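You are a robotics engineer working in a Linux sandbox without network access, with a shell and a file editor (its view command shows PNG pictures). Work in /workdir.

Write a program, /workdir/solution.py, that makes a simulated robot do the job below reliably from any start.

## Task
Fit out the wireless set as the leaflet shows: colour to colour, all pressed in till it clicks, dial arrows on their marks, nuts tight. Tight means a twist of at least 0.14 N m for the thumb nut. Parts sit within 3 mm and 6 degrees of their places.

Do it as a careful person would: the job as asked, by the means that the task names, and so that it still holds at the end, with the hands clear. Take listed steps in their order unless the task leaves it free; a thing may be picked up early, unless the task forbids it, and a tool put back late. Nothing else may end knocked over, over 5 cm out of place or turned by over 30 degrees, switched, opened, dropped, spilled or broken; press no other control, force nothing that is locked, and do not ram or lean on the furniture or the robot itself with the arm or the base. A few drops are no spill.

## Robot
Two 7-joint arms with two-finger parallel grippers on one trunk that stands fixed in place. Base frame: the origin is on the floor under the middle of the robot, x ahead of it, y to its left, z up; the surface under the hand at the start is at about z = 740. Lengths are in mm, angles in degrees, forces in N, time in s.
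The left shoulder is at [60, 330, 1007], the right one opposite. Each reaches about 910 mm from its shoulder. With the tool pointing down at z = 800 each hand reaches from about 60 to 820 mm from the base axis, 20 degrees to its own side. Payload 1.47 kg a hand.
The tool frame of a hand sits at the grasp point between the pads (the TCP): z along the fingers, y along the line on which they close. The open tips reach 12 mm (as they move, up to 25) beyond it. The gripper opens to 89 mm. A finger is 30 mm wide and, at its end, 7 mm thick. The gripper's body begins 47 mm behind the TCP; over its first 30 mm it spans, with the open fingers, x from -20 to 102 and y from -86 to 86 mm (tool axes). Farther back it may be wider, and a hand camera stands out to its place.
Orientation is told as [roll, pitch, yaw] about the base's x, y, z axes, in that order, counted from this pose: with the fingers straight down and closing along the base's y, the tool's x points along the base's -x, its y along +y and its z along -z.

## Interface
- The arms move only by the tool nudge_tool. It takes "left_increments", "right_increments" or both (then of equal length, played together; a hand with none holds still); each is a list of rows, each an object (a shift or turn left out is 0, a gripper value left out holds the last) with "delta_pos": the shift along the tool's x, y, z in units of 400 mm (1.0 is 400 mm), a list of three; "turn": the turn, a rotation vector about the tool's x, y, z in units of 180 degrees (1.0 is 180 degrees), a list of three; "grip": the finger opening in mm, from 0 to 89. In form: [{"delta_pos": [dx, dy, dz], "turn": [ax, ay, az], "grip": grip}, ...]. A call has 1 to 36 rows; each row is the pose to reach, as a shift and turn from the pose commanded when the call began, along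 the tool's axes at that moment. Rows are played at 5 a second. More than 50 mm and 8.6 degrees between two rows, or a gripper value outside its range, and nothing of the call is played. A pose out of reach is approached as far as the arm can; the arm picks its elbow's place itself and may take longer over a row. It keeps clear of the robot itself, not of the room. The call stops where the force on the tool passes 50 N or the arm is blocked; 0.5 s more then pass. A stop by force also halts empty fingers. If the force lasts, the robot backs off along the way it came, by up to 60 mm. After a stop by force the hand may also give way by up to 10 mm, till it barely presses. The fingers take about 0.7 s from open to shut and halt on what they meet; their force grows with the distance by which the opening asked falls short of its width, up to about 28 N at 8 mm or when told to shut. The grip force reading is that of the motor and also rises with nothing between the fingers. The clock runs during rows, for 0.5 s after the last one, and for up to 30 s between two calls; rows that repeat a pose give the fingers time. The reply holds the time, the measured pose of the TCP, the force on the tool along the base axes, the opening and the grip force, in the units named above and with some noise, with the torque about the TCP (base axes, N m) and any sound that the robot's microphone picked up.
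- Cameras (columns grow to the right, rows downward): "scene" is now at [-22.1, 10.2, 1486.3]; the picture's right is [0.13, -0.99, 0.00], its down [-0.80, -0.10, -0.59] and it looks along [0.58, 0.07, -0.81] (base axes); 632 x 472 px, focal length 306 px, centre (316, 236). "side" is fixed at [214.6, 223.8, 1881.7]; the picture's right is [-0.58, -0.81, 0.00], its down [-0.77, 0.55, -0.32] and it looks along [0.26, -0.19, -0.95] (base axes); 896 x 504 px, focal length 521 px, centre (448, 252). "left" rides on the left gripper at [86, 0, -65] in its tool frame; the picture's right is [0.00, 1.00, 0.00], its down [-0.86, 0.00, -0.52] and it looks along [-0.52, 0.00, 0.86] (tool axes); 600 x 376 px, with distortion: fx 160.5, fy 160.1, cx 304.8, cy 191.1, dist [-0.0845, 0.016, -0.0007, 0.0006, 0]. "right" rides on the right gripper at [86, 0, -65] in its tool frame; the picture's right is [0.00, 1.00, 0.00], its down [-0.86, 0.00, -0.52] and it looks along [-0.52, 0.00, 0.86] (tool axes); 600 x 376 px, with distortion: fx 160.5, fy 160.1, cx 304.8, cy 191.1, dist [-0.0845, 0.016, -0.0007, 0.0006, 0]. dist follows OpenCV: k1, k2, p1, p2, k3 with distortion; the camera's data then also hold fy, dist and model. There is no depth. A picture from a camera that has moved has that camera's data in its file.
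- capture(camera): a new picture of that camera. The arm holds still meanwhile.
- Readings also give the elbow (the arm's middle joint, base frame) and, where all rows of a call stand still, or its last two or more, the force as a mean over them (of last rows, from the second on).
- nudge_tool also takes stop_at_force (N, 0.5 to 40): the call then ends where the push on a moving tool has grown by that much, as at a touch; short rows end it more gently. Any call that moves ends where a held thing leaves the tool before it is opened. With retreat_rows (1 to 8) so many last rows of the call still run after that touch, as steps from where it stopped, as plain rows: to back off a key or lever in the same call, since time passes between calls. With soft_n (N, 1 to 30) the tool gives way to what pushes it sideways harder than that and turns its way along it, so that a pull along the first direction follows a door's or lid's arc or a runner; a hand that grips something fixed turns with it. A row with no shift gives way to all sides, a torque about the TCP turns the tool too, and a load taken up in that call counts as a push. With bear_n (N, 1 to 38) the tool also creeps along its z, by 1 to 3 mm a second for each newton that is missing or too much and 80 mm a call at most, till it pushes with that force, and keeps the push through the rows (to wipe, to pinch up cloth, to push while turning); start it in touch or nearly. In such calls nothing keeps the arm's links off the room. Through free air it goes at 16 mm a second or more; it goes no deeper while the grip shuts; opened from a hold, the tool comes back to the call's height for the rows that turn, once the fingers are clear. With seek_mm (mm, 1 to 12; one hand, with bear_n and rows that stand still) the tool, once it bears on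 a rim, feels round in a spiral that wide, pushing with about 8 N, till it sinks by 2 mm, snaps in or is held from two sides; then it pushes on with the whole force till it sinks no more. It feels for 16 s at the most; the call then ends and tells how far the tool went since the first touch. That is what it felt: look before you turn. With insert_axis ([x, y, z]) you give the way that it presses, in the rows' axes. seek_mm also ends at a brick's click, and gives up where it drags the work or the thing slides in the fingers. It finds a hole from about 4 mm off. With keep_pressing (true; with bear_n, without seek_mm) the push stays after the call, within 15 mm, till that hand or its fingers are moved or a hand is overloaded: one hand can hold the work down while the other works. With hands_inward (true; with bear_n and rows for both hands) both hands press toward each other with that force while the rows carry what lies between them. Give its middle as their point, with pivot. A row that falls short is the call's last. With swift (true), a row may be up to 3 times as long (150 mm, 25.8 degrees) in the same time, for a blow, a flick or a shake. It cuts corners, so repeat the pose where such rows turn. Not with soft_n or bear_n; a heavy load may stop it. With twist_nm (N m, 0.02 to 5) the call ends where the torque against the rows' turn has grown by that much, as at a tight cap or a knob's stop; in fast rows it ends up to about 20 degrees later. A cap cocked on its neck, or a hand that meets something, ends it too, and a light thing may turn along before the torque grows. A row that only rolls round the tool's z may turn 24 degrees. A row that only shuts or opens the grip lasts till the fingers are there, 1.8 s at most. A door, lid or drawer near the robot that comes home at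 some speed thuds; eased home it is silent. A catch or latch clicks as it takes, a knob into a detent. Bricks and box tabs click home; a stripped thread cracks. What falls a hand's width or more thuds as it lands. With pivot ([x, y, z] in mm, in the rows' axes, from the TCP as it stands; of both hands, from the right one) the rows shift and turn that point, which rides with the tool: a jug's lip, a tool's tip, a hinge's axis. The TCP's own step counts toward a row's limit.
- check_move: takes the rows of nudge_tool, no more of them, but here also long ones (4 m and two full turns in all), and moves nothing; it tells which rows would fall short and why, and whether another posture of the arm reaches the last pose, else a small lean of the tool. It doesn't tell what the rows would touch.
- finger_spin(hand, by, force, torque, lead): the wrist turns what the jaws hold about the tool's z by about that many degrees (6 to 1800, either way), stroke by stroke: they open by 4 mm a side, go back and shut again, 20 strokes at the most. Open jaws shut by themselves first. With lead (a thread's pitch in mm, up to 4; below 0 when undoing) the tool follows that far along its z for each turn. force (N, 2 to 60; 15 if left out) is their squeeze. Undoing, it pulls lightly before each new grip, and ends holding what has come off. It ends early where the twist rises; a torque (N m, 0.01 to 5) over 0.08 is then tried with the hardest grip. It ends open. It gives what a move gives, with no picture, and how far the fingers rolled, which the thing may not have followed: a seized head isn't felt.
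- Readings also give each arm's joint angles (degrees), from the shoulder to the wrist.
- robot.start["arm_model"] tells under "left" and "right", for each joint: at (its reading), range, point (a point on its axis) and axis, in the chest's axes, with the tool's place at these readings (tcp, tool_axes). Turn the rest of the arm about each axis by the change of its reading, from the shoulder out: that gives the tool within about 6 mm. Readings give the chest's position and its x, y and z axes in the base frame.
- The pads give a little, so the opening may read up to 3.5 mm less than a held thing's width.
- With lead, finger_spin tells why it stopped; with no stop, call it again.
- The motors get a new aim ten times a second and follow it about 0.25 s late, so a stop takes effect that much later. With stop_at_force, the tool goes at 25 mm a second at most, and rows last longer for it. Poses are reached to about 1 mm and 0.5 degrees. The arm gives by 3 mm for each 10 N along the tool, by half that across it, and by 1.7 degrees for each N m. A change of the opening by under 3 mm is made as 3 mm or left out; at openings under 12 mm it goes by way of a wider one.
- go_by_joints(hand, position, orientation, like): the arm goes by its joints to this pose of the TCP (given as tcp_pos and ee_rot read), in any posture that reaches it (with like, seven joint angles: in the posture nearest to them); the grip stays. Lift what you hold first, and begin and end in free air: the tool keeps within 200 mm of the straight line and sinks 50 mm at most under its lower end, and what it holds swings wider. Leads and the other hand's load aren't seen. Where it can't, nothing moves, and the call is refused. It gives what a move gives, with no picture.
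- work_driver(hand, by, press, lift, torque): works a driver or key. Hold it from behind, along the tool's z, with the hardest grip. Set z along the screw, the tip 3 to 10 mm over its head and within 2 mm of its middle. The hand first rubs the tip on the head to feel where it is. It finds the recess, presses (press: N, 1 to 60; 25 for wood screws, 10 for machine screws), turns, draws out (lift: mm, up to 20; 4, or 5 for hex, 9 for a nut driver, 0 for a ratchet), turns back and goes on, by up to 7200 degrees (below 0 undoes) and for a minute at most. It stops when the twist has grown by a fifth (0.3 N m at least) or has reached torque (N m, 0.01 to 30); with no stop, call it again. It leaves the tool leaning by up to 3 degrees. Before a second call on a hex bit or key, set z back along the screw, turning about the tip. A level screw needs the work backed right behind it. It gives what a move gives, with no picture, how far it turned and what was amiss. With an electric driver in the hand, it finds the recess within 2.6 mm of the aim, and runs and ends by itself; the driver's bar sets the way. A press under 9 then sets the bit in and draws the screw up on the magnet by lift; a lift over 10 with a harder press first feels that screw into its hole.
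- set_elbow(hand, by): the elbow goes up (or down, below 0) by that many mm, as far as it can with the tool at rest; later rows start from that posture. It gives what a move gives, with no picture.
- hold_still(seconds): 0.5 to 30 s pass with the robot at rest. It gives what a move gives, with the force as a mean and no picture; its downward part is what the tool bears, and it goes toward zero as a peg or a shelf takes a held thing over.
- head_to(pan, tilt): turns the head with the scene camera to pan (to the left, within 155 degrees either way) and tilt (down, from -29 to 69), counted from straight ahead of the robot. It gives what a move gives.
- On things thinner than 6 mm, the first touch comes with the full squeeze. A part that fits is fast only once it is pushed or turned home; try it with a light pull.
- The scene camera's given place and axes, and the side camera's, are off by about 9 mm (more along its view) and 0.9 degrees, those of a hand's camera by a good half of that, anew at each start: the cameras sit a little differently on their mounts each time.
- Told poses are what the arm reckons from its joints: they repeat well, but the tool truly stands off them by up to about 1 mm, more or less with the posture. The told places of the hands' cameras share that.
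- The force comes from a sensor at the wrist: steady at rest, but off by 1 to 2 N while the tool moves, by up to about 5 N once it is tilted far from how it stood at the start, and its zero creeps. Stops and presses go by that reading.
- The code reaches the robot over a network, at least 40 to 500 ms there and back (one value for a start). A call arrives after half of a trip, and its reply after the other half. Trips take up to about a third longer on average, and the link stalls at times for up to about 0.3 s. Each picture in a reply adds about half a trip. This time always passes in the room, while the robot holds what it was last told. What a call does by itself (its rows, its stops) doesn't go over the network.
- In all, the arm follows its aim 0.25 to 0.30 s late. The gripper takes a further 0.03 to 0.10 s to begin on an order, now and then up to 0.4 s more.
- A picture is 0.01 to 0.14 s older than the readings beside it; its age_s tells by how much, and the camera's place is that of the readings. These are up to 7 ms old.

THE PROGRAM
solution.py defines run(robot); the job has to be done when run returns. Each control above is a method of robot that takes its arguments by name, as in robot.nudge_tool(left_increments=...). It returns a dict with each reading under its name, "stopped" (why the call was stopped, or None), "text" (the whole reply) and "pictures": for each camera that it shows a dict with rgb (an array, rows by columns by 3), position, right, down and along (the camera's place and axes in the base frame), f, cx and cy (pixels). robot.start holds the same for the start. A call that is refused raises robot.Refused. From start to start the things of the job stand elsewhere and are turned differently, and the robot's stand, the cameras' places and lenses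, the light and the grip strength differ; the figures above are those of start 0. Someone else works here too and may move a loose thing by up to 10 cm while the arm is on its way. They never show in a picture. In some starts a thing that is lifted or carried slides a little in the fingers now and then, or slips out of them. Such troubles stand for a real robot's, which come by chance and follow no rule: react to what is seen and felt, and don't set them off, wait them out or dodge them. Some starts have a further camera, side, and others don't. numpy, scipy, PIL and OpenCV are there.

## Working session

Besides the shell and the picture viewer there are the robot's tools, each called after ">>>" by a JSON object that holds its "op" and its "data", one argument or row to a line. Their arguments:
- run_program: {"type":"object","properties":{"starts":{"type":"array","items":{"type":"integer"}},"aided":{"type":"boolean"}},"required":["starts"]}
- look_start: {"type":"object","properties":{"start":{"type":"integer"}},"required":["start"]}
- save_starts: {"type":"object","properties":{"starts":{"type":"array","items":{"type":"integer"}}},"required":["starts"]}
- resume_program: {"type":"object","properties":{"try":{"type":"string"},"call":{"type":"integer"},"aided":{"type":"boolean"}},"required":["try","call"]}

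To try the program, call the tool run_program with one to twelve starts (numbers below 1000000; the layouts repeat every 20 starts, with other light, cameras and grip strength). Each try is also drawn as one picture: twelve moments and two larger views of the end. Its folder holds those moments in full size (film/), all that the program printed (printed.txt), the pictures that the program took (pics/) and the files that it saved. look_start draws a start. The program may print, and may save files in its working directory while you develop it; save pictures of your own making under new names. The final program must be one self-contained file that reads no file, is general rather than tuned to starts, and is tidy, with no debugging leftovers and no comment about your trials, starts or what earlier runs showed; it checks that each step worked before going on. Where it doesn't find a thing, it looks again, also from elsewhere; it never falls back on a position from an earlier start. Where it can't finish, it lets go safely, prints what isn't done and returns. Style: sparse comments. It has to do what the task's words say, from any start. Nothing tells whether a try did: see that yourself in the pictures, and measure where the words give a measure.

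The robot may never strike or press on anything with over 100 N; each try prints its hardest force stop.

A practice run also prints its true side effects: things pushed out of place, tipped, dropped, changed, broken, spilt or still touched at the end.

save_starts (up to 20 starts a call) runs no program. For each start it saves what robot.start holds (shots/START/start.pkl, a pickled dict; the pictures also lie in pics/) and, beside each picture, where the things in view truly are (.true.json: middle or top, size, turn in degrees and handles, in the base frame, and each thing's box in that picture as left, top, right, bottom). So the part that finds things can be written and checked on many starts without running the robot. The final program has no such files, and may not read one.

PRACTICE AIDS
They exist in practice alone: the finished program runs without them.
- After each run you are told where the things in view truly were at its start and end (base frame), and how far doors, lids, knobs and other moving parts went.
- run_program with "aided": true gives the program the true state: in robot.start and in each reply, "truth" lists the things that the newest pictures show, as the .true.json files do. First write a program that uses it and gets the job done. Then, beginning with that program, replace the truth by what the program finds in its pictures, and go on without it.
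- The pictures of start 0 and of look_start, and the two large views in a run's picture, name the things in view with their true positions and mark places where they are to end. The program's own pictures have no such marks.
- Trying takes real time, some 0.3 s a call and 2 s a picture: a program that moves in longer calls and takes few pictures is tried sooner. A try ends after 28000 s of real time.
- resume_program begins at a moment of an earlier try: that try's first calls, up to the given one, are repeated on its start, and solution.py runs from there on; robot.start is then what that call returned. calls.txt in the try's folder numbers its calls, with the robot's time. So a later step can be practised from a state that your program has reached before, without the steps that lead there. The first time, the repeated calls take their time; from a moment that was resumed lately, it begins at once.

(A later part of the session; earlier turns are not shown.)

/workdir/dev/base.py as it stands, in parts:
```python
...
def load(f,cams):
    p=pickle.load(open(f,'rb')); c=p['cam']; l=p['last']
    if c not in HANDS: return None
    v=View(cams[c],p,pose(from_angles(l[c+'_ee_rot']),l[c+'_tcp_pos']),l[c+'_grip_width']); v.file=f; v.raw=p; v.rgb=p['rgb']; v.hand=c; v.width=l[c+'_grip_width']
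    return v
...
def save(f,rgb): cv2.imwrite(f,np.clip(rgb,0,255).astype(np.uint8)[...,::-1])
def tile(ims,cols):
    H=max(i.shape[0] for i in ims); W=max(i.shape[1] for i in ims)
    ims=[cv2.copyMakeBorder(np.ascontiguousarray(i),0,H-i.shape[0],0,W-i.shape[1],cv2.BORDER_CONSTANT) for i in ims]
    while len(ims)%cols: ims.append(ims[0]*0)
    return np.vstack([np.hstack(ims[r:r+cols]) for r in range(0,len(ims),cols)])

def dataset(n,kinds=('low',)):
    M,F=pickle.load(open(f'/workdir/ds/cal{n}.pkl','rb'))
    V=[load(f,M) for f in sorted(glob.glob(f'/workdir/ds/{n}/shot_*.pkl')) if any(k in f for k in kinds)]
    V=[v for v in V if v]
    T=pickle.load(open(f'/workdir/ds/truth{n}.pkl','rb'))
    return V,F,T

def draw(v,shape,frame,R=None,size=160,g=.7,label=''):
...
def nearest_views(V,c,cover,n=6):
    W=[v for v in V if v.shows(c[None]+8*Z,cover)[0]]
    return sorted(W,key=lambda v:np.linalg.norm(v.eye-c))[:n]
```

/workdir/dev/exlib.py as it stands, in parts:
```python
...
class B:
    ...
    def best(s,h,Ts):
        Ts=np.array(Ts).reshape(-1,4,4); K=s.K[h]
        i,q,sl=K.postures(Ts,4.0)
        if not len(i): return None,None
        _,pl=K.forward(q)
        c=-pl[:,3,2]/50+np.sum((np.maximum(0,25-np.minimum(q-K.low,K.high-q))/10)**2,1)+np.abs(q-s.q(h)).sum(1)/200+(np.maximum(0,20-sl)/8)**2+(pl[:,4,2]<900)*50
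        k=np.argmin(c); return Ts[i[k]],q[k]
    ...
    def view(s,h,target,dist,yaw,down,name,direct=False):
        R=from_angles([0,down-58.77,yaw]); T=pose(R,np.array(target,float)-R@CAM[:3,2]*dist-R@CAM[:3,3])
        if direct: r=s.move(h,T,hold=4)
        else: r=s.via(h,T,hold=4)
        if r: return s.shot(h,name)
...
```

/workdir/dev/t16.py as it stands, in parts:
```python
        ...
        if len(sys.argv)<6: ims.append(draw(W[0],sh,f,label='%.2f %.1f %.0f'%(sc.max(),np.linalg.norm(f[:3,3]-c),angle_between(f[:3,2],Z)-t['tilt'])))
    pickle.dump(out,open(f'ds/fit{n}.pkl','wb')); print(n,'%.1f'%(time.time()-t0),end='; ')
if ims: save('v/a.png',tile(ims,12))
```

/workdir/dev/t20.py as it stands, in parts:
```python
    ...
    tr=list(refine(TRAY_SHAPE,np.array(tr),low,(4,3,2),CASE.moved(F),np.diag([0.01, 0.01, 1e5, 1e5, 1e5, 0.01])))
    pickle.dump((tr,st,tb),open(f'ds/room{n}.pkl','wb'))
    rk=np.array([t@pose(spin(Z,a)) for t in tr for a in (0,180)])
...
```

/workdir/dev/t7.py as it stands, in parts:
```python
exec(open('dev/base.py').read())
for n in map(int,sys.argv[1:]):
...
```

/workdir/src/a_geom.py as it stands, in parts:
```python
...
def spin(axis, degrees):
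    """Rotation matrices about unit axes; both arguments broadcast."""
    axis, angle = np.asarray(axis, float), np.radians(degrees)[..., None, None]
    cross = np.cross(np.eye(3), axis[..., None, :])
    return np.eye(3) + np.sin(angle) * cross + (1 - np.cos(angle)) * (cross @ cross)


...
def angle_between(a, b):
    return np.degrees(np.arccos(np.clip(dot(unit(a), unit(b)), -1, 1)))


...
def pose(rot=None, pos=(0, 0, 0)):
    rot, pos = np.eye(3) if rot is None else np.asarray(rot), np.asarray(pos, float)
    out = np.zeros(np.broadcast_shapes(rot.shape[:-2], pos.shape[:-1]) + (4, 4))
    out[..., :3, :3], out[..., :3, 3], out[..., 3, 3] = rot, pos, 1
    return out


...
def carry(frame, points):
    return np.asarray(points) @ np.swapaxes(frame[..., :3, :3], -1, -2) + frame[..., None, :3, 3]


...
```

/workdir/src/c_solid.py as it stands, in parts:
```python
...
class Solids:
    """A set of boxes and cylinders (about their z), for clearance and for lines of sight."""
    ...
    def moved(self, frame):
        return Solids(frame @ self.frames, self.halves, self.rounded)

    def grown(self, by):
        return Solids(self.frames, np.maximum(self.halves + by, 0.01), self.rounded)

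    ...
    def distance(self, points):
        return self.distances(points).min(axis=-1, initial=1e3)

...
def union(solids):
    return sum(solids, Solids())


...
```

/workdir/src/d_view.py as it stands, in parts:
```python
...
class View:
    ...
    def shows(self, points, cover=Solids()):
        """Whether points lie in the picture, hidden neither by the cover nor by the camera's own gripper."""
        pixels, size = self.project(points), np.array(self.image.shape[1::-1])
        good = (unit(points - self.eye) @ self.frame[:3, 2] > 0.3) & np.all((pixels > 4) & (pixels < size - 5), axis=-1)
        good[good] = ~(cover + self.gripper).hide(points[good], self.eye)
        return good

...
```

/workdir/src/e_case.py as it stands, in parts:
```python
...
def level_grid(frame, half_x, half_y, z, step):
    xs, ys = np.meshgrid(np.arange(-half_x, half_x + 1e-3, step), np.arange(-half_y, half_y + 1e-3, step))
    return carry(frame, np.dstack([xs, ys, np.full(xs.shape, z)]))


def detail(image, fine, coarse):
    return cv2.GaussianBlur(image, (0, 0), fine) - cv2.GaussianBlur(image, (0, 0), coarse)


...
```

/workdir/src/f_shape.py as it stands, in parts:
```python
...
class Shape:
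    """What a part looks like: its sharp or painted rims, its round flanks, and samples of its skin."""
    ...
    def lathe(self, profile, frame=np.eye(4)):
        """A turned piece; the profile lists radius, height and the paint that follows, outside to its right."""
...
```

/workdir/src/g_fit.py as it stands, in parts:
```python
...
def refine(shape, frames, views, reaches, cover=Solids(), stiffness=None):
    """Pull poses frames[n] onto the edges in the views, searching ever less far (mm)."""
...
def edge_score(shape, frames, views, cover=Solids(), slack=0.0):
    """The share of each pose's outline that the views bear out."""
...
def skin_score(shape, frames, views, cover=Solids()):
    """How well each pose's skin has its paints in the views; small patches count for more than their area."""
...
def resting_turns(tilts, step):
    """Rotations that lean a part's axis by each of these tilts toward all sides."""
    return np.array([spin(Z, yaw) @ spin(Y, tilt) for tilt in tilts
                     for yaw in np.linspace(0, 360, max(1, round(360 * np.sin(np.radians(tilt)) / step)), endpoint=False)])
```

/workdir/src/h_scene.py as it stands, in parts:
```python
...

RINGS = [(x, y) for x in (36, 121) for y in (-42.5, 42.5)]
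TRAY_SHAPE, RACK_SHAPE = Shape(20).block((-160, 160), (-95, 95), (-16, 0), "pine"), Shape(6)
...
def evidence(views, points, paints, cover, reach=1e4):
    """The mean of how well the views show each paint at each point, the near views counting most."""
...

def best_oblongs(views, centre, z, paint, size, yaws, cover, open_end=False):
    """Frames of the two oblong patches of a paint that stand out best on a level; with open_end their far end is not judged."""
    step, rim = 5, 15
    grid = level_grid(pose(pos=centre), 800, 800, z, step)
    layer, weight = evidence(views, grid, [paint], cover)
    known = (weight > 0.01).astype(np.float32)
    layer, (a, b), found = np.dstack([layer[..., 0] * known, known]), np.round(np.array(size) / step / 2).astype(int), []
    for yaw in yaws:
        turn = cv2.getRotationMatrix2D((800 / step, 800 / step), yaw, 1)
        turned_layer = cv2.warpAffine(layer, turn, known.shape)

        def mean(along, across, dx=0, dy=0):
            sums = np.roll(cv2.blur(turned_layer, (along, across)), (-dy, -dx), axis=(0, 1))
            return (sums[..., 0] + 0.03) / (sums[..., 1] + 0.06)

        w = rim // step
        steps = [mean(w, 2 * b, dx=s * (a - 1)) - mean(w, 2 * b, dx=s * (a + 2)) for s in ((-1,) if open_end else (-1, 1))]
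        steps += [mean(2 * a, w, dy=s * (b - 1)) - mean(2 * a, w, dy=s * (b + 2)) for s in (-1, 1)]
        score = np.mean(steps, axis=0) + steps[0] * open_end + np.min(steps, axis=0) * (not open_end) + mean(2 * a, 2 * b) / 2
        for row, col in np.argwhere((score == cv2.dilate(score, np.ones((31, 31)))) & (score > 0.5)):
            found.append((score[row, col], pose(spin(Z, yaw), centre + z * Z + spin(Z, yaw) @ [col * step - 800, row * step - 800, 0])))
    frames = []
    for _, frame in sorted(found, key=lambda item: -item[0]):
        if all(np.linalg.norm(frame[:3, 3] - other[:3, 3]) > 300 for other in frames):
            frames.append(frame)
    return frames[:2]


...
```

View /workdir/v/a.png

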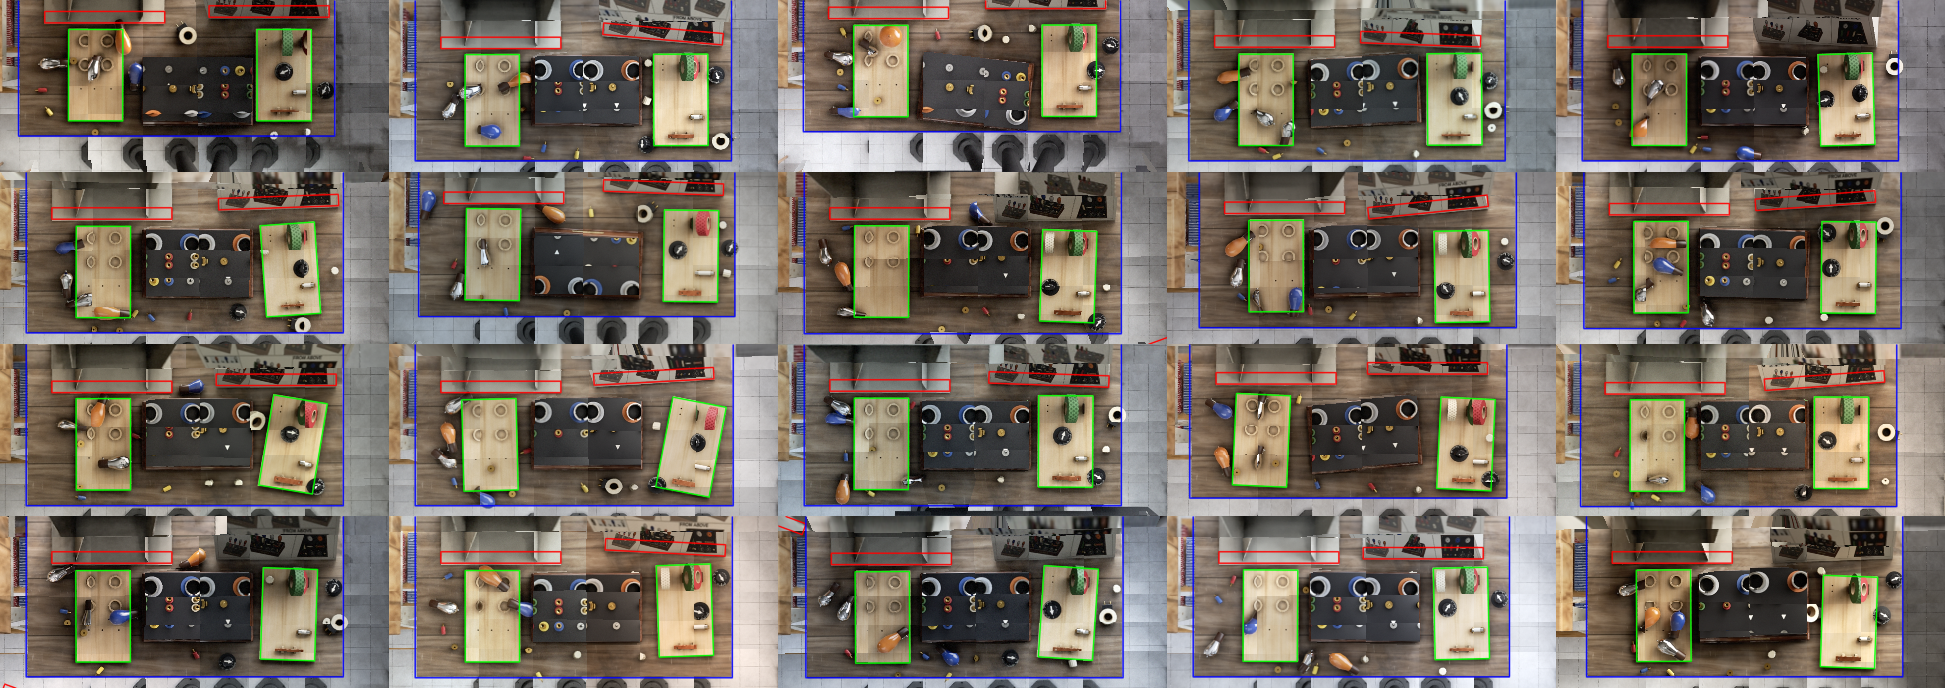

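```bash
cd /workdir && python3 - <<'E'
s=open('src/h_scene.py').read()
a=s.index('def best_oblongs')
s=s[:a]+'''def corners_of(solids):
    signs = np.array(list(itertools.product((-1, 1), repeat=3)))
    return carry(solids.frames, solids.halves[:, None] * signs).reshape(-1, 3)


def find_trays(views, case, step=5):
    """Frames of the tops of the two trays: the oblongs of pine that stand out best."""
    layer, weight = evidence(views, level_grid(pose(pos=case[:3, 3]), 800, 800, TRAY, step), ["pine"], CASE.moved(case))
    known = (weight > 0.01).astype(np.float32)
    layer, (a, b), found = np.dstack([layer[..., 0] * known, known]), (160 // step, 95 // step), []
    for yaw in range(-90, 90, 3):
        square = cv2.warpAffine(layer, cv2.getRotationMatrix2D((800 / step, 800 / step), yaw, 1), known.shape)

        def mean(along, across, dx=0, dy=0):
            sums = np.roll(cv2.blur(square, (along, across)), (-dy, -dx), axis=(0, 1))
            return (sums[..., 0] + 0.03) / (sums[..., 1] + 0.06)

        sides = [mean(3, 2 * b, dx=s * (a - 1)) - mean(3, 2 * b, dx=s * (a + 2)) for s in (-1, 1)]
        sides += [mean(2 * a, 3, dy=s * (b - 1)) - mean(2 * a, 3, dy=s * (b + 2)) for s in (-1, 1)]
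        score = np.mean(sides, axis=0) + np.min(sides, axis=0) + mean(2 * a, 2 * b) / 2
        for row, col in np.argwhere((score == cv2.dilate(score, np.ones((31, 31)))) & (score > 0.5)):
            place = case[:3, 3] + spin(Z, yaw) @ [col * step - 800, row * step - 800, TRAY]
            found.append((score[row, col], pose(spin(Z, yaw), place)))
    trays = []
    for _, frame in sorted(found, key=lambda item: -item[0]):
        if len(trays) < 2 and all(np.linalg.norm(frame[:3, 3] - other[:3, 3]) > 200 for other in trays):
            trays.append(frame)
    return refine(TRAY_SHAPE, np.array(trays), views, (10, 6, 4, 3), CASE.moved(case), LEVEL) if trays else []


def find_table(views, furniture, step=3):
    """The table's near, right and left edges, and solids for whatever stands at its back."""
    low, high = np.sort(corners_of(furniture), axis=0)[[0, -1]]
    grid = level_grid(pose(pos=(low + high) / 2 * (1, 1, 0)), 450, 900, TABLE, step)
    wood, weight = evidence(views, grid, ["wood"], furniture.grown(2))
    wood, xs, ys = np.where(weight > 0.01, wood[..., 0], 0.5), grid[0, :, 0], grid[:, 0, 1]

    def edge(places, share, start, way):
        beyond = places[(way * (places - start) > 10) & (share < 0.3)]
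        return way * np.min(way * beyond, initial=way * start + 250)

    near = edge(xs, wood[(ys > low[1]) & (ys < high[1])].mean(axis=0), low[0], -1)
    share = wood[:, (xs > low[0]) & (xs < high[0])].mean(axis=1)
    right, left = edge(ys, share, low[1], -1), edge(ys, share, high[1], 1)
    back = Solids()
    for y in np.arange(right + 15, left, 30):
        other = wood[np.abs(ys - y) < 15].mean(axis=0) < 0.45
        lasting = other & (ndimage.uniform_filter1d(other * 1.0, 41, origin=-20) > 0.8) & (xs > high[0] - 40)
        back += box((xs[lasting].min(initial=high[0] + 200) - step, high[0] + 400), (y - 20, y + 20), (TABLE, 1035))
    return near, right, left, back


@dataclass
class Kind:
    """How to look for a kind of part: the paint and radius of its main patch, that patch's places along the part, and its likely turns."""
    name: str
    paint: str
    radius: float
    anchors: list
    turns: np.ndarray

    @property
    def shape(self):
        return SHAPES[self.name]


ANY_TURN = resting_turns((0, 22, 45, 68, 90, 112, 135, 158, 180), 22)
COIL_TURNS = (resting_turns((0, 30, 60, 90), 24)[:, None] @ spin(Z, np.arange(0, 360, 30)) @ spin(Y, 90)).reshape(-1, 3, 3)
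KINDS = {kind.name: kind for kind in [
    Kind("link", "copper", 8, np.outer((-32, -16, 0, 16, 32), X), spin(Z, np.arange(0, 180, 10))),
    Kind("nut", "brass", 10, [3 * Z], resting_turns((0, 45, 90, 135, 180), 45)),
    Kind("cartridge", "cream", 7, np.outer((-14, -7, 0, 7, 14), Z), resting_turns((90,), 12)),
    Kind("knob", "cream", 12, [0 * Z], resting_turns((0, 45, 90, 135, 180), 30)),
    Kind("dial", "black", 28, [-5 * Z], resting_turns((0, 20, 40, 130, 180), 25)),
    *[Kind(f"{paint} plug", paint, 8, np.outer((0, 5, 10), Z), ANY_TURN) for paint, _, _ in PLUG_SOCKETS],
    *[Kind(f"{paint} coil", paint, radius - 3, [0 * Z], COIL_TURNS) for paint, radius in COIL_RADII.items()],
    *[Kind(f"{paint} valve", paint, 19, np.outer((4, 18), Z), ANY_TURN) for paint, _, _ in VALVE_SOCKETS]]}


def best_views(views, place, cover, count):
    seeing = [view for view in views if view.shows(place[None] + 6 * Z, cover)[0]]
    return sorted(seeing, key=lambda view: np.linalg.norm(view.eye - place))[:count]


def match(kind, frames, views, cover):
    return np.sqrt(edge_score(kind.shape, frames, views, cover) * skin_score(kind.shape, frames, views, cover))


def fit_at(kind, place, views, cover):
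    """The best pose of a kind of part whose main patch is near this place, and its match."""
    views = best_views(views, place, cover, 6)
    if len(views) < 2:
        return pose(pos=place), 0.0
    frames = np.concatenate([pose(kind.turns, place - kind.turns @ anchor) for anchor in kind.anchors])
    rough = skin_score(kind.shape, frames, views[:3], cover) + edge_score(kind.shape, frames, views[:3], cover, slack=2.5)
    frames = refine(kind.shape, frames[np.argsort(-rough)[:10]], views, (kind.radius / 4 + 4, 5, 4), cover)
    frames = frames[np.argsort(-match(kind, frames, views, cover))[:3]]
    frames = refine(kind.shape, np.r_[frames, frames @ pose(spin(Y, 180))], views, (4, 3, 2, 1.5), cover)
    scores = match(kind, frames, views, cover)
    return frames[scores.argmax()], scores.max()


def patches(kinds, views, low, high, cover, step=4):
    """For each kind, the places within the bounds where a patch of its paint and size stands out, best first."""
    level = level_grid(pose(pos=[*(low + high)[:2] / 2, 0]), *(high - low)[:2] / 2, 0, step)
    points = level + np.arange(low[2], high[2], 10)[:, None, None, None] * Z
    paints = sorted({kind.paint for kind in kinds})
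    volume, weight = evidence(views, points, paints, cover, reach=340)
    found = {}
    for kind in kinds:
        layers, size = volume[..., paints.index(kind.paint)] * (weight > 0.5), kind.radius / step
        score = np.array([detail(layer, 0.6 * size, 1.3 * size) for layer in layers])
        peaks = (score == ndimage.maximum_filter(score, (9, round(2 * size) + 1, round(2 * size) + 1))) & (score > 0.07)
        found[kind.name] = points[peaks][np.argsort(-score[peaks])]
        kind.dbg = np.sort(score[peaks])[::-1]
    return found


'''
s=s.replace('RINGS = [','LEVEL = np.diag([0.01, 0.01, 1e5, 1e5, 1e5, 0.01])\nRINGS = [',1)
open('src/h_scene.py','w').write(s)
E
cat > dev/t21.py <<'E'
exec(open('dev/base.py').read())
ims=[]
for n in map(int,sys.argv[1:]):
    V,F,T=dataset(n,('over','cal','low')); t0=time.time()
    tr=find_trays(V[:4],F); low=[v for v in V if 'low' in v.file]
    tr=refine(TRAY_SHAPE,tr,low,(4,3,2),CASE.moved(F),LEVEL)
    fur=CASE.moved(F)+union(TRAY_SHAPE.solids.moved(t) for t in tr)
    near,right,left,back=find_table(V[:4]+low,fur)
    pickle.dump((tr,near,right,left,back),open(f'ds/room{n}.pkl','wb'))
    t1=time.time(); cover=fur.grown(-1)+POSTS.moved(F)[:4]
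    P=patches(list(KINDS.values()),low,np.array([near-10,right-15,748]),np.array([near+500,left+15,822]),cover); t2=time.time()
    fits=pickle.load(open(f'ds/fit{n}.pkl','rb')); res=[]
    for name,kind in KINDS.items():
        pl=P[name]; keep=(CASE.grown(-2).moved(F).distance(pl*[1,1,0]+800*Z)>0)&(back.distance(pl)>0)
        for r,(p,ds) in enumerate(list(zip(pl[keep],kind.dbg[keep]))[:8]):
            f,sc=fit_at(kind,p,low,cover); res.append((name,r,ds,p,f,sc))
    pickle.dump(res,open(f'ds/cand{n}.pkl','wb'))
    print(n,len(res),'%.1f %.1f %.1f'%(t1-t0,t2-t1,time.time()-t2),end='; ',flush=True)
E
export OMP_NUM_THREADS=1 OPENBLAS_NUM_THREADS=1; (python3 dev/t21.py $(seq 0 9) & python3 dev/t21.py $(seq 10 19); wait)
cat > dev/t22.py <<'E'
exec(open('dev/base.py').read())
D={}
for n in range(20):
    fits=pickle.load(open(f'ds/fit{n}.pkl','rb')); res=pickle.load(open(f'ds/cand{n}.pkl','rb'))
    for name in KINDS:
        R=[r for r in res if r[0]==name]; used=set()
        for k,f,t in fits:
            if k!=name: continue
            near=[r for r in R if np.linalg.norm(r[4][:3,3]-f[:3,3])<12]; used|={r[1] for r in near}
            if not near: print('MISS',n,name,t['centre']); continue
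            b=max(near,key=lambda r:r[5]); ang=angle_between(b[4][:3,2],f[:3,2]); ang=min(ang,180-ang) if name in('cartridge','link') else ang
            e=np.linalg.norm(b[4][:3,3]-f[:3,3])
            if e>2 or ang>8: print('OFF',n,name,t['centre'],t['tilt'],'%.1f %.0f sc %.2f'%(e,ang,b[5]))
            D.setdefault(name,[[],[]])[0].append((b[5],b[1],b[2]))
        D.setdefault(name,[[],[]])[1]+=[(round(r[5],2),n) for r in R if r[1] not in used]
for k,(a,b) in D.items(): 
    a=np.array(a).reshape(-1,3); print(k,'true',np.sort(a[:,0])[:3],'%.2f'%np.median(a[:,0]) if len(a) else '','rank',np.sort(a[:,1])[-2:],'dog',np.sort(a[:,2])[:2],'false',[(float(s),n) for s,n in sorted(b)[-4:]])
E
python3 dev/t22.py
```

```text
10 102 3.4 2.7 17.4; 0 104 3.4 2.8 18.0; 11 102 2.9 2.5 15.2; 1 100 2.9 2.4 16.1; 12 100 2.5 2.2 13.0; 2 103 2.5 2.2 12.9; 13 104 2.2 2.0 15.7; 3 103 2.3 2.2 15.0; 14 101 2.5 2.1 15.2; 4 102 2.5 2.2 16.9; 15 103 2.8 2.4 15.2; 5 104 3.0 2.5 17.2; 16 100 2.6 2.2 15.8; 6 100 2.4 2.1 16.7; 17 102 3.1 2.6 18.2; 7 103 2.9 2.7 19.3; 18 100 2.8 2.4 19.4; 8 99 3.0 2.3 18.1; 19 102 3.0 2.6 19.3; 9 104 3.0 2.6 21.3; MISS 0 knob [356.0, -215.0, 751.0]
OFF 0 knob [366.0, -330.0, 751.0] 180 1.8 179 sc 0.69
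OFF 0 dial [578.0, -248.0, 767.0] 0 2.6 8 sc 0.44
OFF 0 dial [511.0, -394.0, 751.0] 0 2.1 5 sc 0.44
MISS 0 blue plug [552.0, 255.0, 747.0]
MISS 0 cream coil [714.0, 98.0, 749.0]
OFF 0 silver valve [594.0, 405.0, 775.0] 83 11.6 13 sc 0.30
OFF 1 nut [481.0, 353.0, 750.0] 46 7.3 66 sc 0.42
OFF 1 dial [359.0, -78.0, 760.0] 17 2.7 7 sc 0.56
MISS 1 dial [602.0, -326.0, 759.0]
MISS 1 cream coil [375.0, -352.0, 749.0]
OFF 1 silver valve [489.0, 604.0, 759.0] 83 2.2 2 sc 0.41
OFF 2 link [440.0, -150.0, 766.0] 0 1.0 9 sc 0.78
OFF 2 knob [675.0, 73.0, 751.0] 0 0.9 10 sc 0.60
OFF 2 knob [712.0, -22.0, 751.0] 0 2.0 8 sc 0.54
MISS 2 dial [654.0, -295.0, 751.0]
MISS 2 dial [568.0, -252.0, 765.0]
MISS 2 cream coil [695.0, 162.0, 749.0]
OFF 2 silver valve [611.0, 656.0, 759.0] 83 3.2 3 sc 0.42
MISS 3 cartridge [553.0, -205.0, 766.0]
OFF 3 knob [516.0, -281.0, 751.0] 180 2.8 179 sc 0.64
MISS 3 dial [626.0, -164.0, 767.0]
MISS 3 dial [681.0, -275.0, 759.0]
MISS 3 cream coil [577.0, -300.0, 749.0]
OFF 4 knob [457.0, -51.0, 751.0] 180 1.0 10 sc 0.64
MISS 4 knob [675.0, -120.0, 767.0]
MISS 4 dial [568.0, -123.0, 767.0]
MISS 4 dial [589.0, -242.0, 767.0]
OFF 4 red plug [434.0, 308.0, 747.0] 89 2.3 1 sc 0.60
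MISS 4 cream coil [697.0, -361.0, 749.0]
OFF 4 silver valve [656.0, 606.0, 759.0] 83 4.7 9 sc 0.36
OFF 5 link [499.0, -204.0, 766.0] 0 0.5 9 sc 0.79
OFF 5 nut [415.0, 491.0, 747.0] 180 1.9 172 sc 0.58
OFF 5 dial [629.0, -232.0, 767.0] 0 11.9 29 sc 0.44
MISS 5 cream coil [431.0, -221.0, 749.0]
OFF 5 silver valve [572.0, 590.0, 759.0] 83 2.4 4 sc 0.47
MISS 6 knob [622.0, -384.0, 751.0]
OFF 6 knob [451.0, -397.0, 752.0] 90 0.6 176 sc 0.61
MISS 6 dial [534.0, -225.0, 767.0]
MISS 6 dial [540.0, -409.0, 751.0]
MISS 6 cream coil [668.0, -121.0, 749.0]
OFF 6 silver valve [404.0, 545.0, 759.0] 83 2.6 4 sc 0.51
OFF 7 link [326.0, -90.0, 766.0] 0 1.6 11 sc 0.74
OFF 7 knob [409.0, -228.0, 751.0] 0 1.8 10 sc 0.69
MISS 7 dial [412.0, -31.0, 767.0]
MISS 7 yellow plug [607.0, 434.0, 747.0]
MISS 7 blue plug [620.0, 679.0, 747.0]
OFF 7 green coil [566.0, -97.0, 792.0] 0 2.6 4 sc 0.48
MISS 7 cream coil [568.0, -35.0, 784.0]
MISS 7 silver valve [322.0, 672.0, 766.0]
OFF 8 knob [649.0, -438.0, 751.0] 0 0.5 10 sc 0.55
MISS 8 dial [478.0, -233.0, 767.0]
MISS 8 cream coil [641.0, -225.0, 784.0]
OFF 8 silver valve [539.0, 497.0, 759.0] 83 2.7 10 sc 0.43
OFF 9 nut [367.0, 372.0, 747.0] 180 2.6 177 sc 0.64
MISS 9 dial [684.0, -222.0, 767.0]
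MISS 9 cream coil [694.0, -421.0, 749.0]
MISS 10 dial [415.0, -389.0, 763.0]
MISS 10 dial [599.0, -291.0, 767.0]
OFF 10 red plug [592.0, 243.0, 747.0] 89 10.2 173 sc 0.59
MISS 10 cream coil [647.0, -194.0, 772.0]
OFF 10 silver valve [628.0, 475.0, 766.0] 101 4.5 6 sc 0.44
OFF 11 nut [440.0, 442.0, 747.0] 0 3.8 23 sc 0.61
MISS 11 cartridge [533.0, -225.0, 766.0]
OFF 11 knob [680.0, -63.0, 752.0] 90 1.8 85 sc 0.66
MISS 11 dial [620.0, -206.0, 767.0]
MISS 11 red plug [589.0, 395.0, 747.0]
MISS 11 cream coil [471.0, 101.0, 749.0]
OFF 12 dial [443.0, -122.0, 767.0] 0 2.3 9 sc 0.52
OFF 12 red plug [545.0, 405.0, 747.0] 89 4.1 7 sc 0.57
MISS 12 cream coil [506.0, -308.0, 749.0]
OFF 12 silver valve [548.0, 663.0, 759.0] 83 2.4 3 sc 0.50
OFF 13 knob [610.0, -323.0, 767.0] 0 1.7 12 sc 0.58
OFF 13 dial [557.0, -208.0, 767.0] 0 9.1 22 sc 0.49
OFF 13 dial [466.0, -323.0, 767.0] 0 9.5 23 sc 0.48
MISS 13 cream coil [707.0, -178.0, 784.0]
OFF 13 silver valve [715.0, 479.0, 775.0] 83 8.8 11 sc 0.38
OFF 14 nut [444.0, 584.0, 750.0] 46 1.3 90 sc 0.65
MISS 14 knob [616.0, -195.0, 767.0]
OFF 14 knob [489.0, -289.0, 751.0] 180 1.9 177 sc 0.68
MISS 14 dial [633.0, -86.0, 767.0]
OFF 14 yellow plug [430.0, 511.0, 747.0] 89 0.4 16 sc 0.66
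MISS 14 cream coil [657.0, -305.0, 749.0]
MISS 14 silver valve [496.0, 508.0, 775.0]
MISS 15 knob [691.0, -75.0, 767.0]
OFF 15 knob [546.0, -272.0, 751.0] 180 5.2 166 sc 0.66
OFF 15 dial [404.0, 76.0, 751.0] 0 3.1 11 sc 0.47
MISS 15 dial [664.0, -296.0, 751.0]
MISS 15 cream coil [533.0, -304.0, 749.0]
MISS 15 silver valve [713.0, 658.0, 759.0]
OFF 16 nut [457.0, 543.0, 747.0] 180 2.6 179 sc 0.67
MISS 16 dial [583.0, -322.0, 767.0]
MISS 16 dial [700.0, -391.0, 751.0]
MISS 16 cream coil [697.0, -198.0, 784.0]
OFF 17 link [501.0, -231.0, 766.0] 0 1.7 11 sc 0.72
OFF 17 nut [412.0, 358.0, 747.0] 180 3.0 98 sc 0.60
OFF 17 knob [450.0, -253.0, 752.0] 90 1.4 178 sc 0.66
MISS 17 knob [713.0, -407.0, 751.0]
OFF 17 dial [638.0, -183.0, 767.0] 0 7.2 24 sc 0.42
MISS 17 cream coil [628.0, -377.0, 749.0]
OFF 18 nut [606.0, 337.0, 747.0] 180 1.0 145 sc 0.61
MISS 18 cartridge [465.0, -265.0, 766.0]
MISS 18 dial [575.0, -342.0, 751.0]
MISS 18 cream coil [639.0, -144.0, 784.0]
OFF 18 silver valve [411.0, 650.0, 759.0] 83 3.9 4 sc 0.41
MISS 19 cartridge [528.0, -244.0, 766.0]
OFF 19 knob [480.0, 79.0, 751.0] 0 1.5 12 sc 0.67
MISS 19 dial [738.0, -349.0, 751.0]
MISS 19 dial [614.0, -310.0, 760.0]
OFF 19 yellow plug [410.0, 432.0, 747.0] 89 3.4 31 sc 0.49
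MISS 19 cream coil [622.0, -74.0, 776.0]
OFF 19 silver valve [496.0, 433.0, 775.0] 83 4.1 50 sc 0.40
link true [0.66 0.66 0.69] 0.76 rank [7. 7.] dog [0.3  0.31] false [(0.52, 19), (0.54, 1), (0.54, 1), (0.55, 11)]
nut true [0.42 0.55 0.56] 0.68 rank [1. 1.] dog [0.36 0.37] false [(0.4, 18), (0.43, 2), (0.46, 17), (0.67, 15)]
cartridge true [0.55 0.61 0.62] 0.67 rank [7. 7.] dog [0.33 0.33] false [(0.55, 11), (0.59, 17), (0.61, 11), (0.62, 11)]
knob true [0.54 0.55 0.56] 0.66 rank [3. 5.] dog [0.31 0.35] false [(0.58, 1), (0.58, 11), (0.59, 3), (0.6, 5)]
dial true [0.42 0.42 0.44] 0.47 rank [1. 1.] dog [0.25 0.27] false [(0.51, 8), (0.53, 3), (0.55, 4), (0.58, 10)]
red plug true [0.56 0.57 0.57] 0.65 rank [0. 0.] dog [0.39 0.4 ] false [(0.53, 16), (0.53, 18), (0.59, 11), (0.61, 11)]
yellow plug true [0.49 0.54 0.57] 0.67 rank [0. 0.] dog [0.36 0.38] false [(0.33, 15), (0.34, 6), (0.4, 6), (0.44, 2)]
blue plug true [0.59 0.61 0.61] 0.66 rank [2. 2.] dog [0.43 0.43] false [(0.47, 19), (0.48, 19), (0.49, 0), (0.54, 16)]
green coil true [0.47 0.48 0.52] 0.55 rank [0. 0.] dog [0.31 0.32] false []
red coil true [0.47 0.48 0.49] 0.55 rank [0. 0.] dog [0.33 0.33] false [(0.22, 15), (0.25, 9), (0.25, 11), (0.25, 19)]
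cream coil true []  rank [] dog [] false [(0.45, 10), (0.46, 14), (0.5, 13), (0.56, 5)]
silver valve true [0.3  0.36 0.38] 0.42 rank [1. 1.] dog [0.39 0.4 ] false [(0.54, 6), (0.54, 11), (0.54, 13), (0.58, 8)]
blue valve true [0.57 0.61] 0.59 rank [0. 0.] dog [0.45 0.45] false [(0.64, 3), (0.65, 15), (0.66, 1), (0.66, 8)]
orange valve true []  rank [] dog [] false [(0.53, 3), (0.56, 8), (0.56, 19), (0.61, 1)]
```

```bash
cd /workdir
cat > dev/t23.py <<'E'
exec(open('dev/base.py').read())
ims=[]
for n in map(int,sys.argv[1:]):
    V,F,T=dataset(n); tr,near,right,left,back=pickle.load(open(f'ds/room{n}.pkl','rb'))
    fur=CASE.moved(F)+union(TRAY_SHAPE.solids.moved(t) for t in tr)
    G=level_grid(pose(spin(Z,-90),[near+230,(left+right)/2,0]),590,260,764,2)[::-1]
    E,w=evidence(V,G,['black','cream','silver','wood','brown','hole'],fur.grown(-1),340)
    a=(E[...,:3]*255).astype(np.uint8).copy(); a[np.abs(back.distance(G))<2]=(255,255,0)
    ims+=[a,(E[...,[4,3,5]]*255)]
save('v/a.png',tile(ims,4 if len(ims)>6 else 2))
E
python3 dev/t23.py 3 6 19 15 7 18
```

```text
(no output)
```

View /workdir/v/a.png

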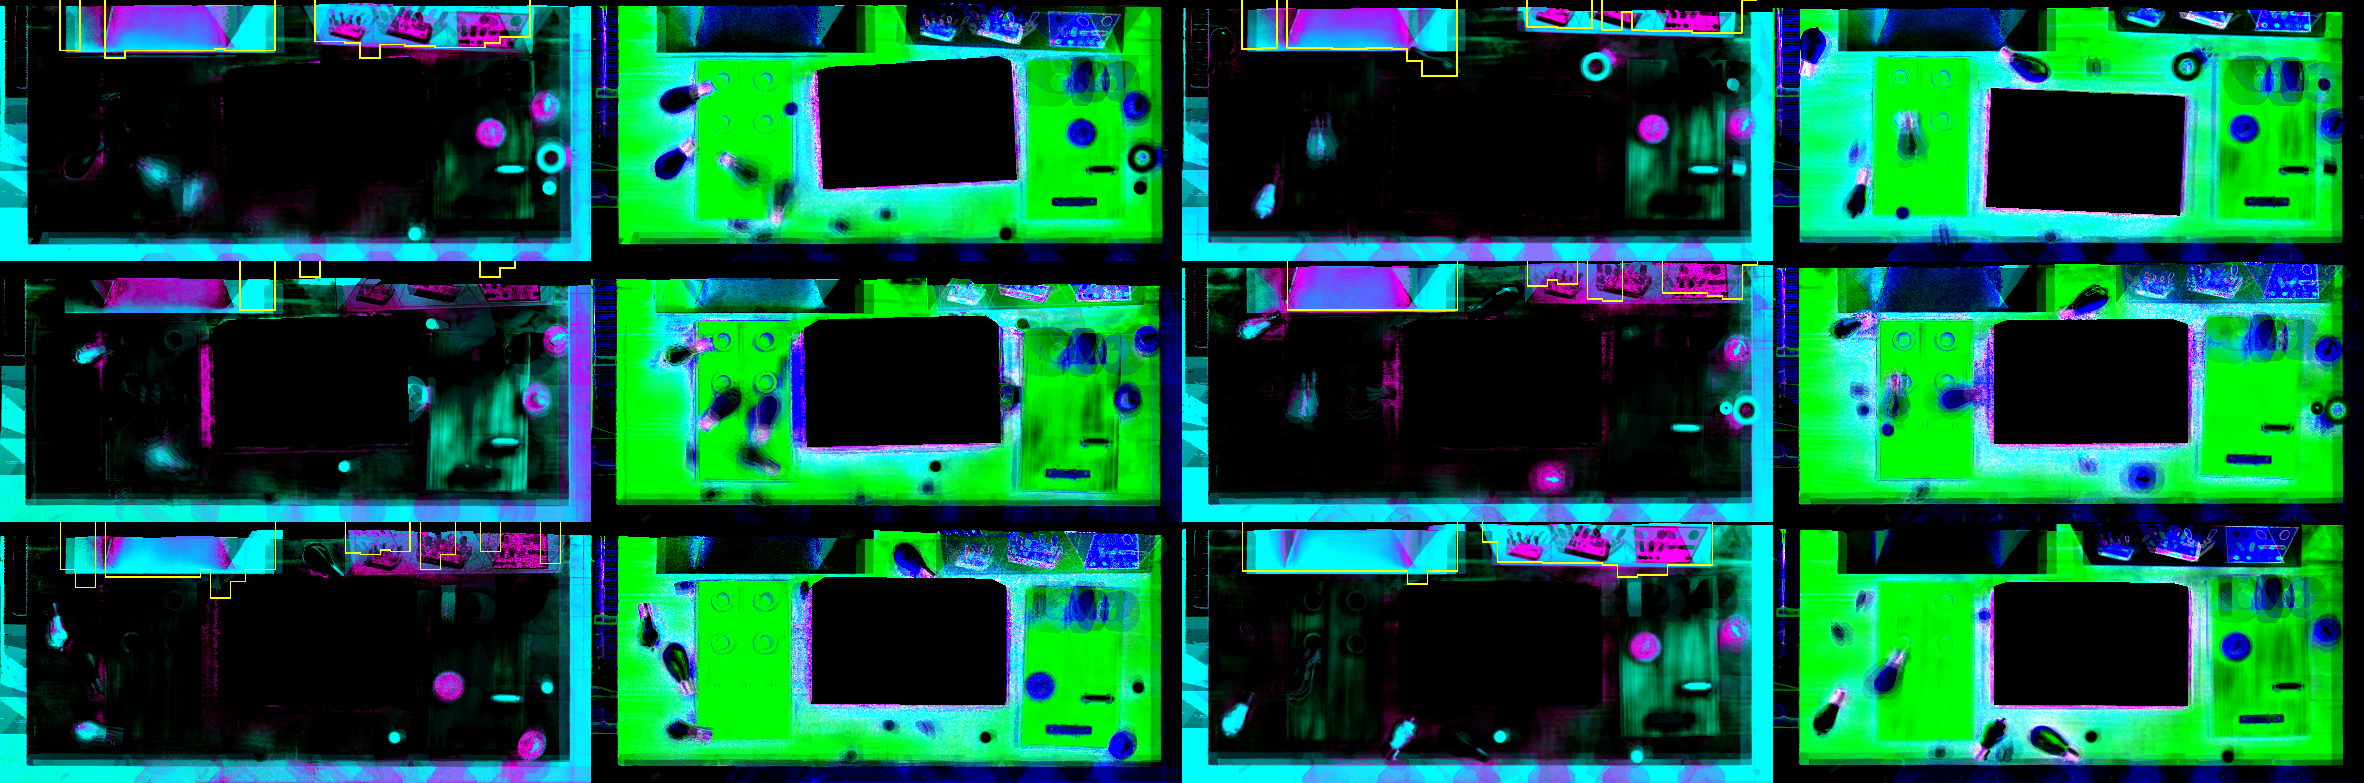

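```bash
cd /workdir && cat > dev/t24.py <<'E'
exec(open('dev/base.py').read())
ims=[]
E=Shape(5).lathe([(0,0,'none'),(.1,0,'none'),(.1,.1,'none')])
for n,name,tilt in ((5,'nut',180),(5,'nut',0),(9,'nut',180),(17,'nut',180),(18,'nut',180),(14,'nut',46),(1,'nut',46),(11,'nut',0),(17,'knob',90),(6,'knob',90),(11,'knob',90),(14,'knob',180)):
    V,F,T=dataset(n); cover=CASE.moved(F)
    f=[f for k,f,t in pickle.load(open(f'ds/fit{n}.pkl','rb')) if k==name and t['tilt']==tilt][0]
    W=nearest_views(V,f[:3,3],cover,12)
    for v in W[:12:2]: ims.append(draw(v,E,f,R=19,size=150,label='%d %s %d el%d'%(n,name,tilt,90-angle_between(v.eye-f[:3,3],Z))))
    while len(ims)%6: ims.append(ims[0]*0)
save('v/a.png',tile(ims,12))
E
python3 dev/t24.py
```

```text
(no output)
```

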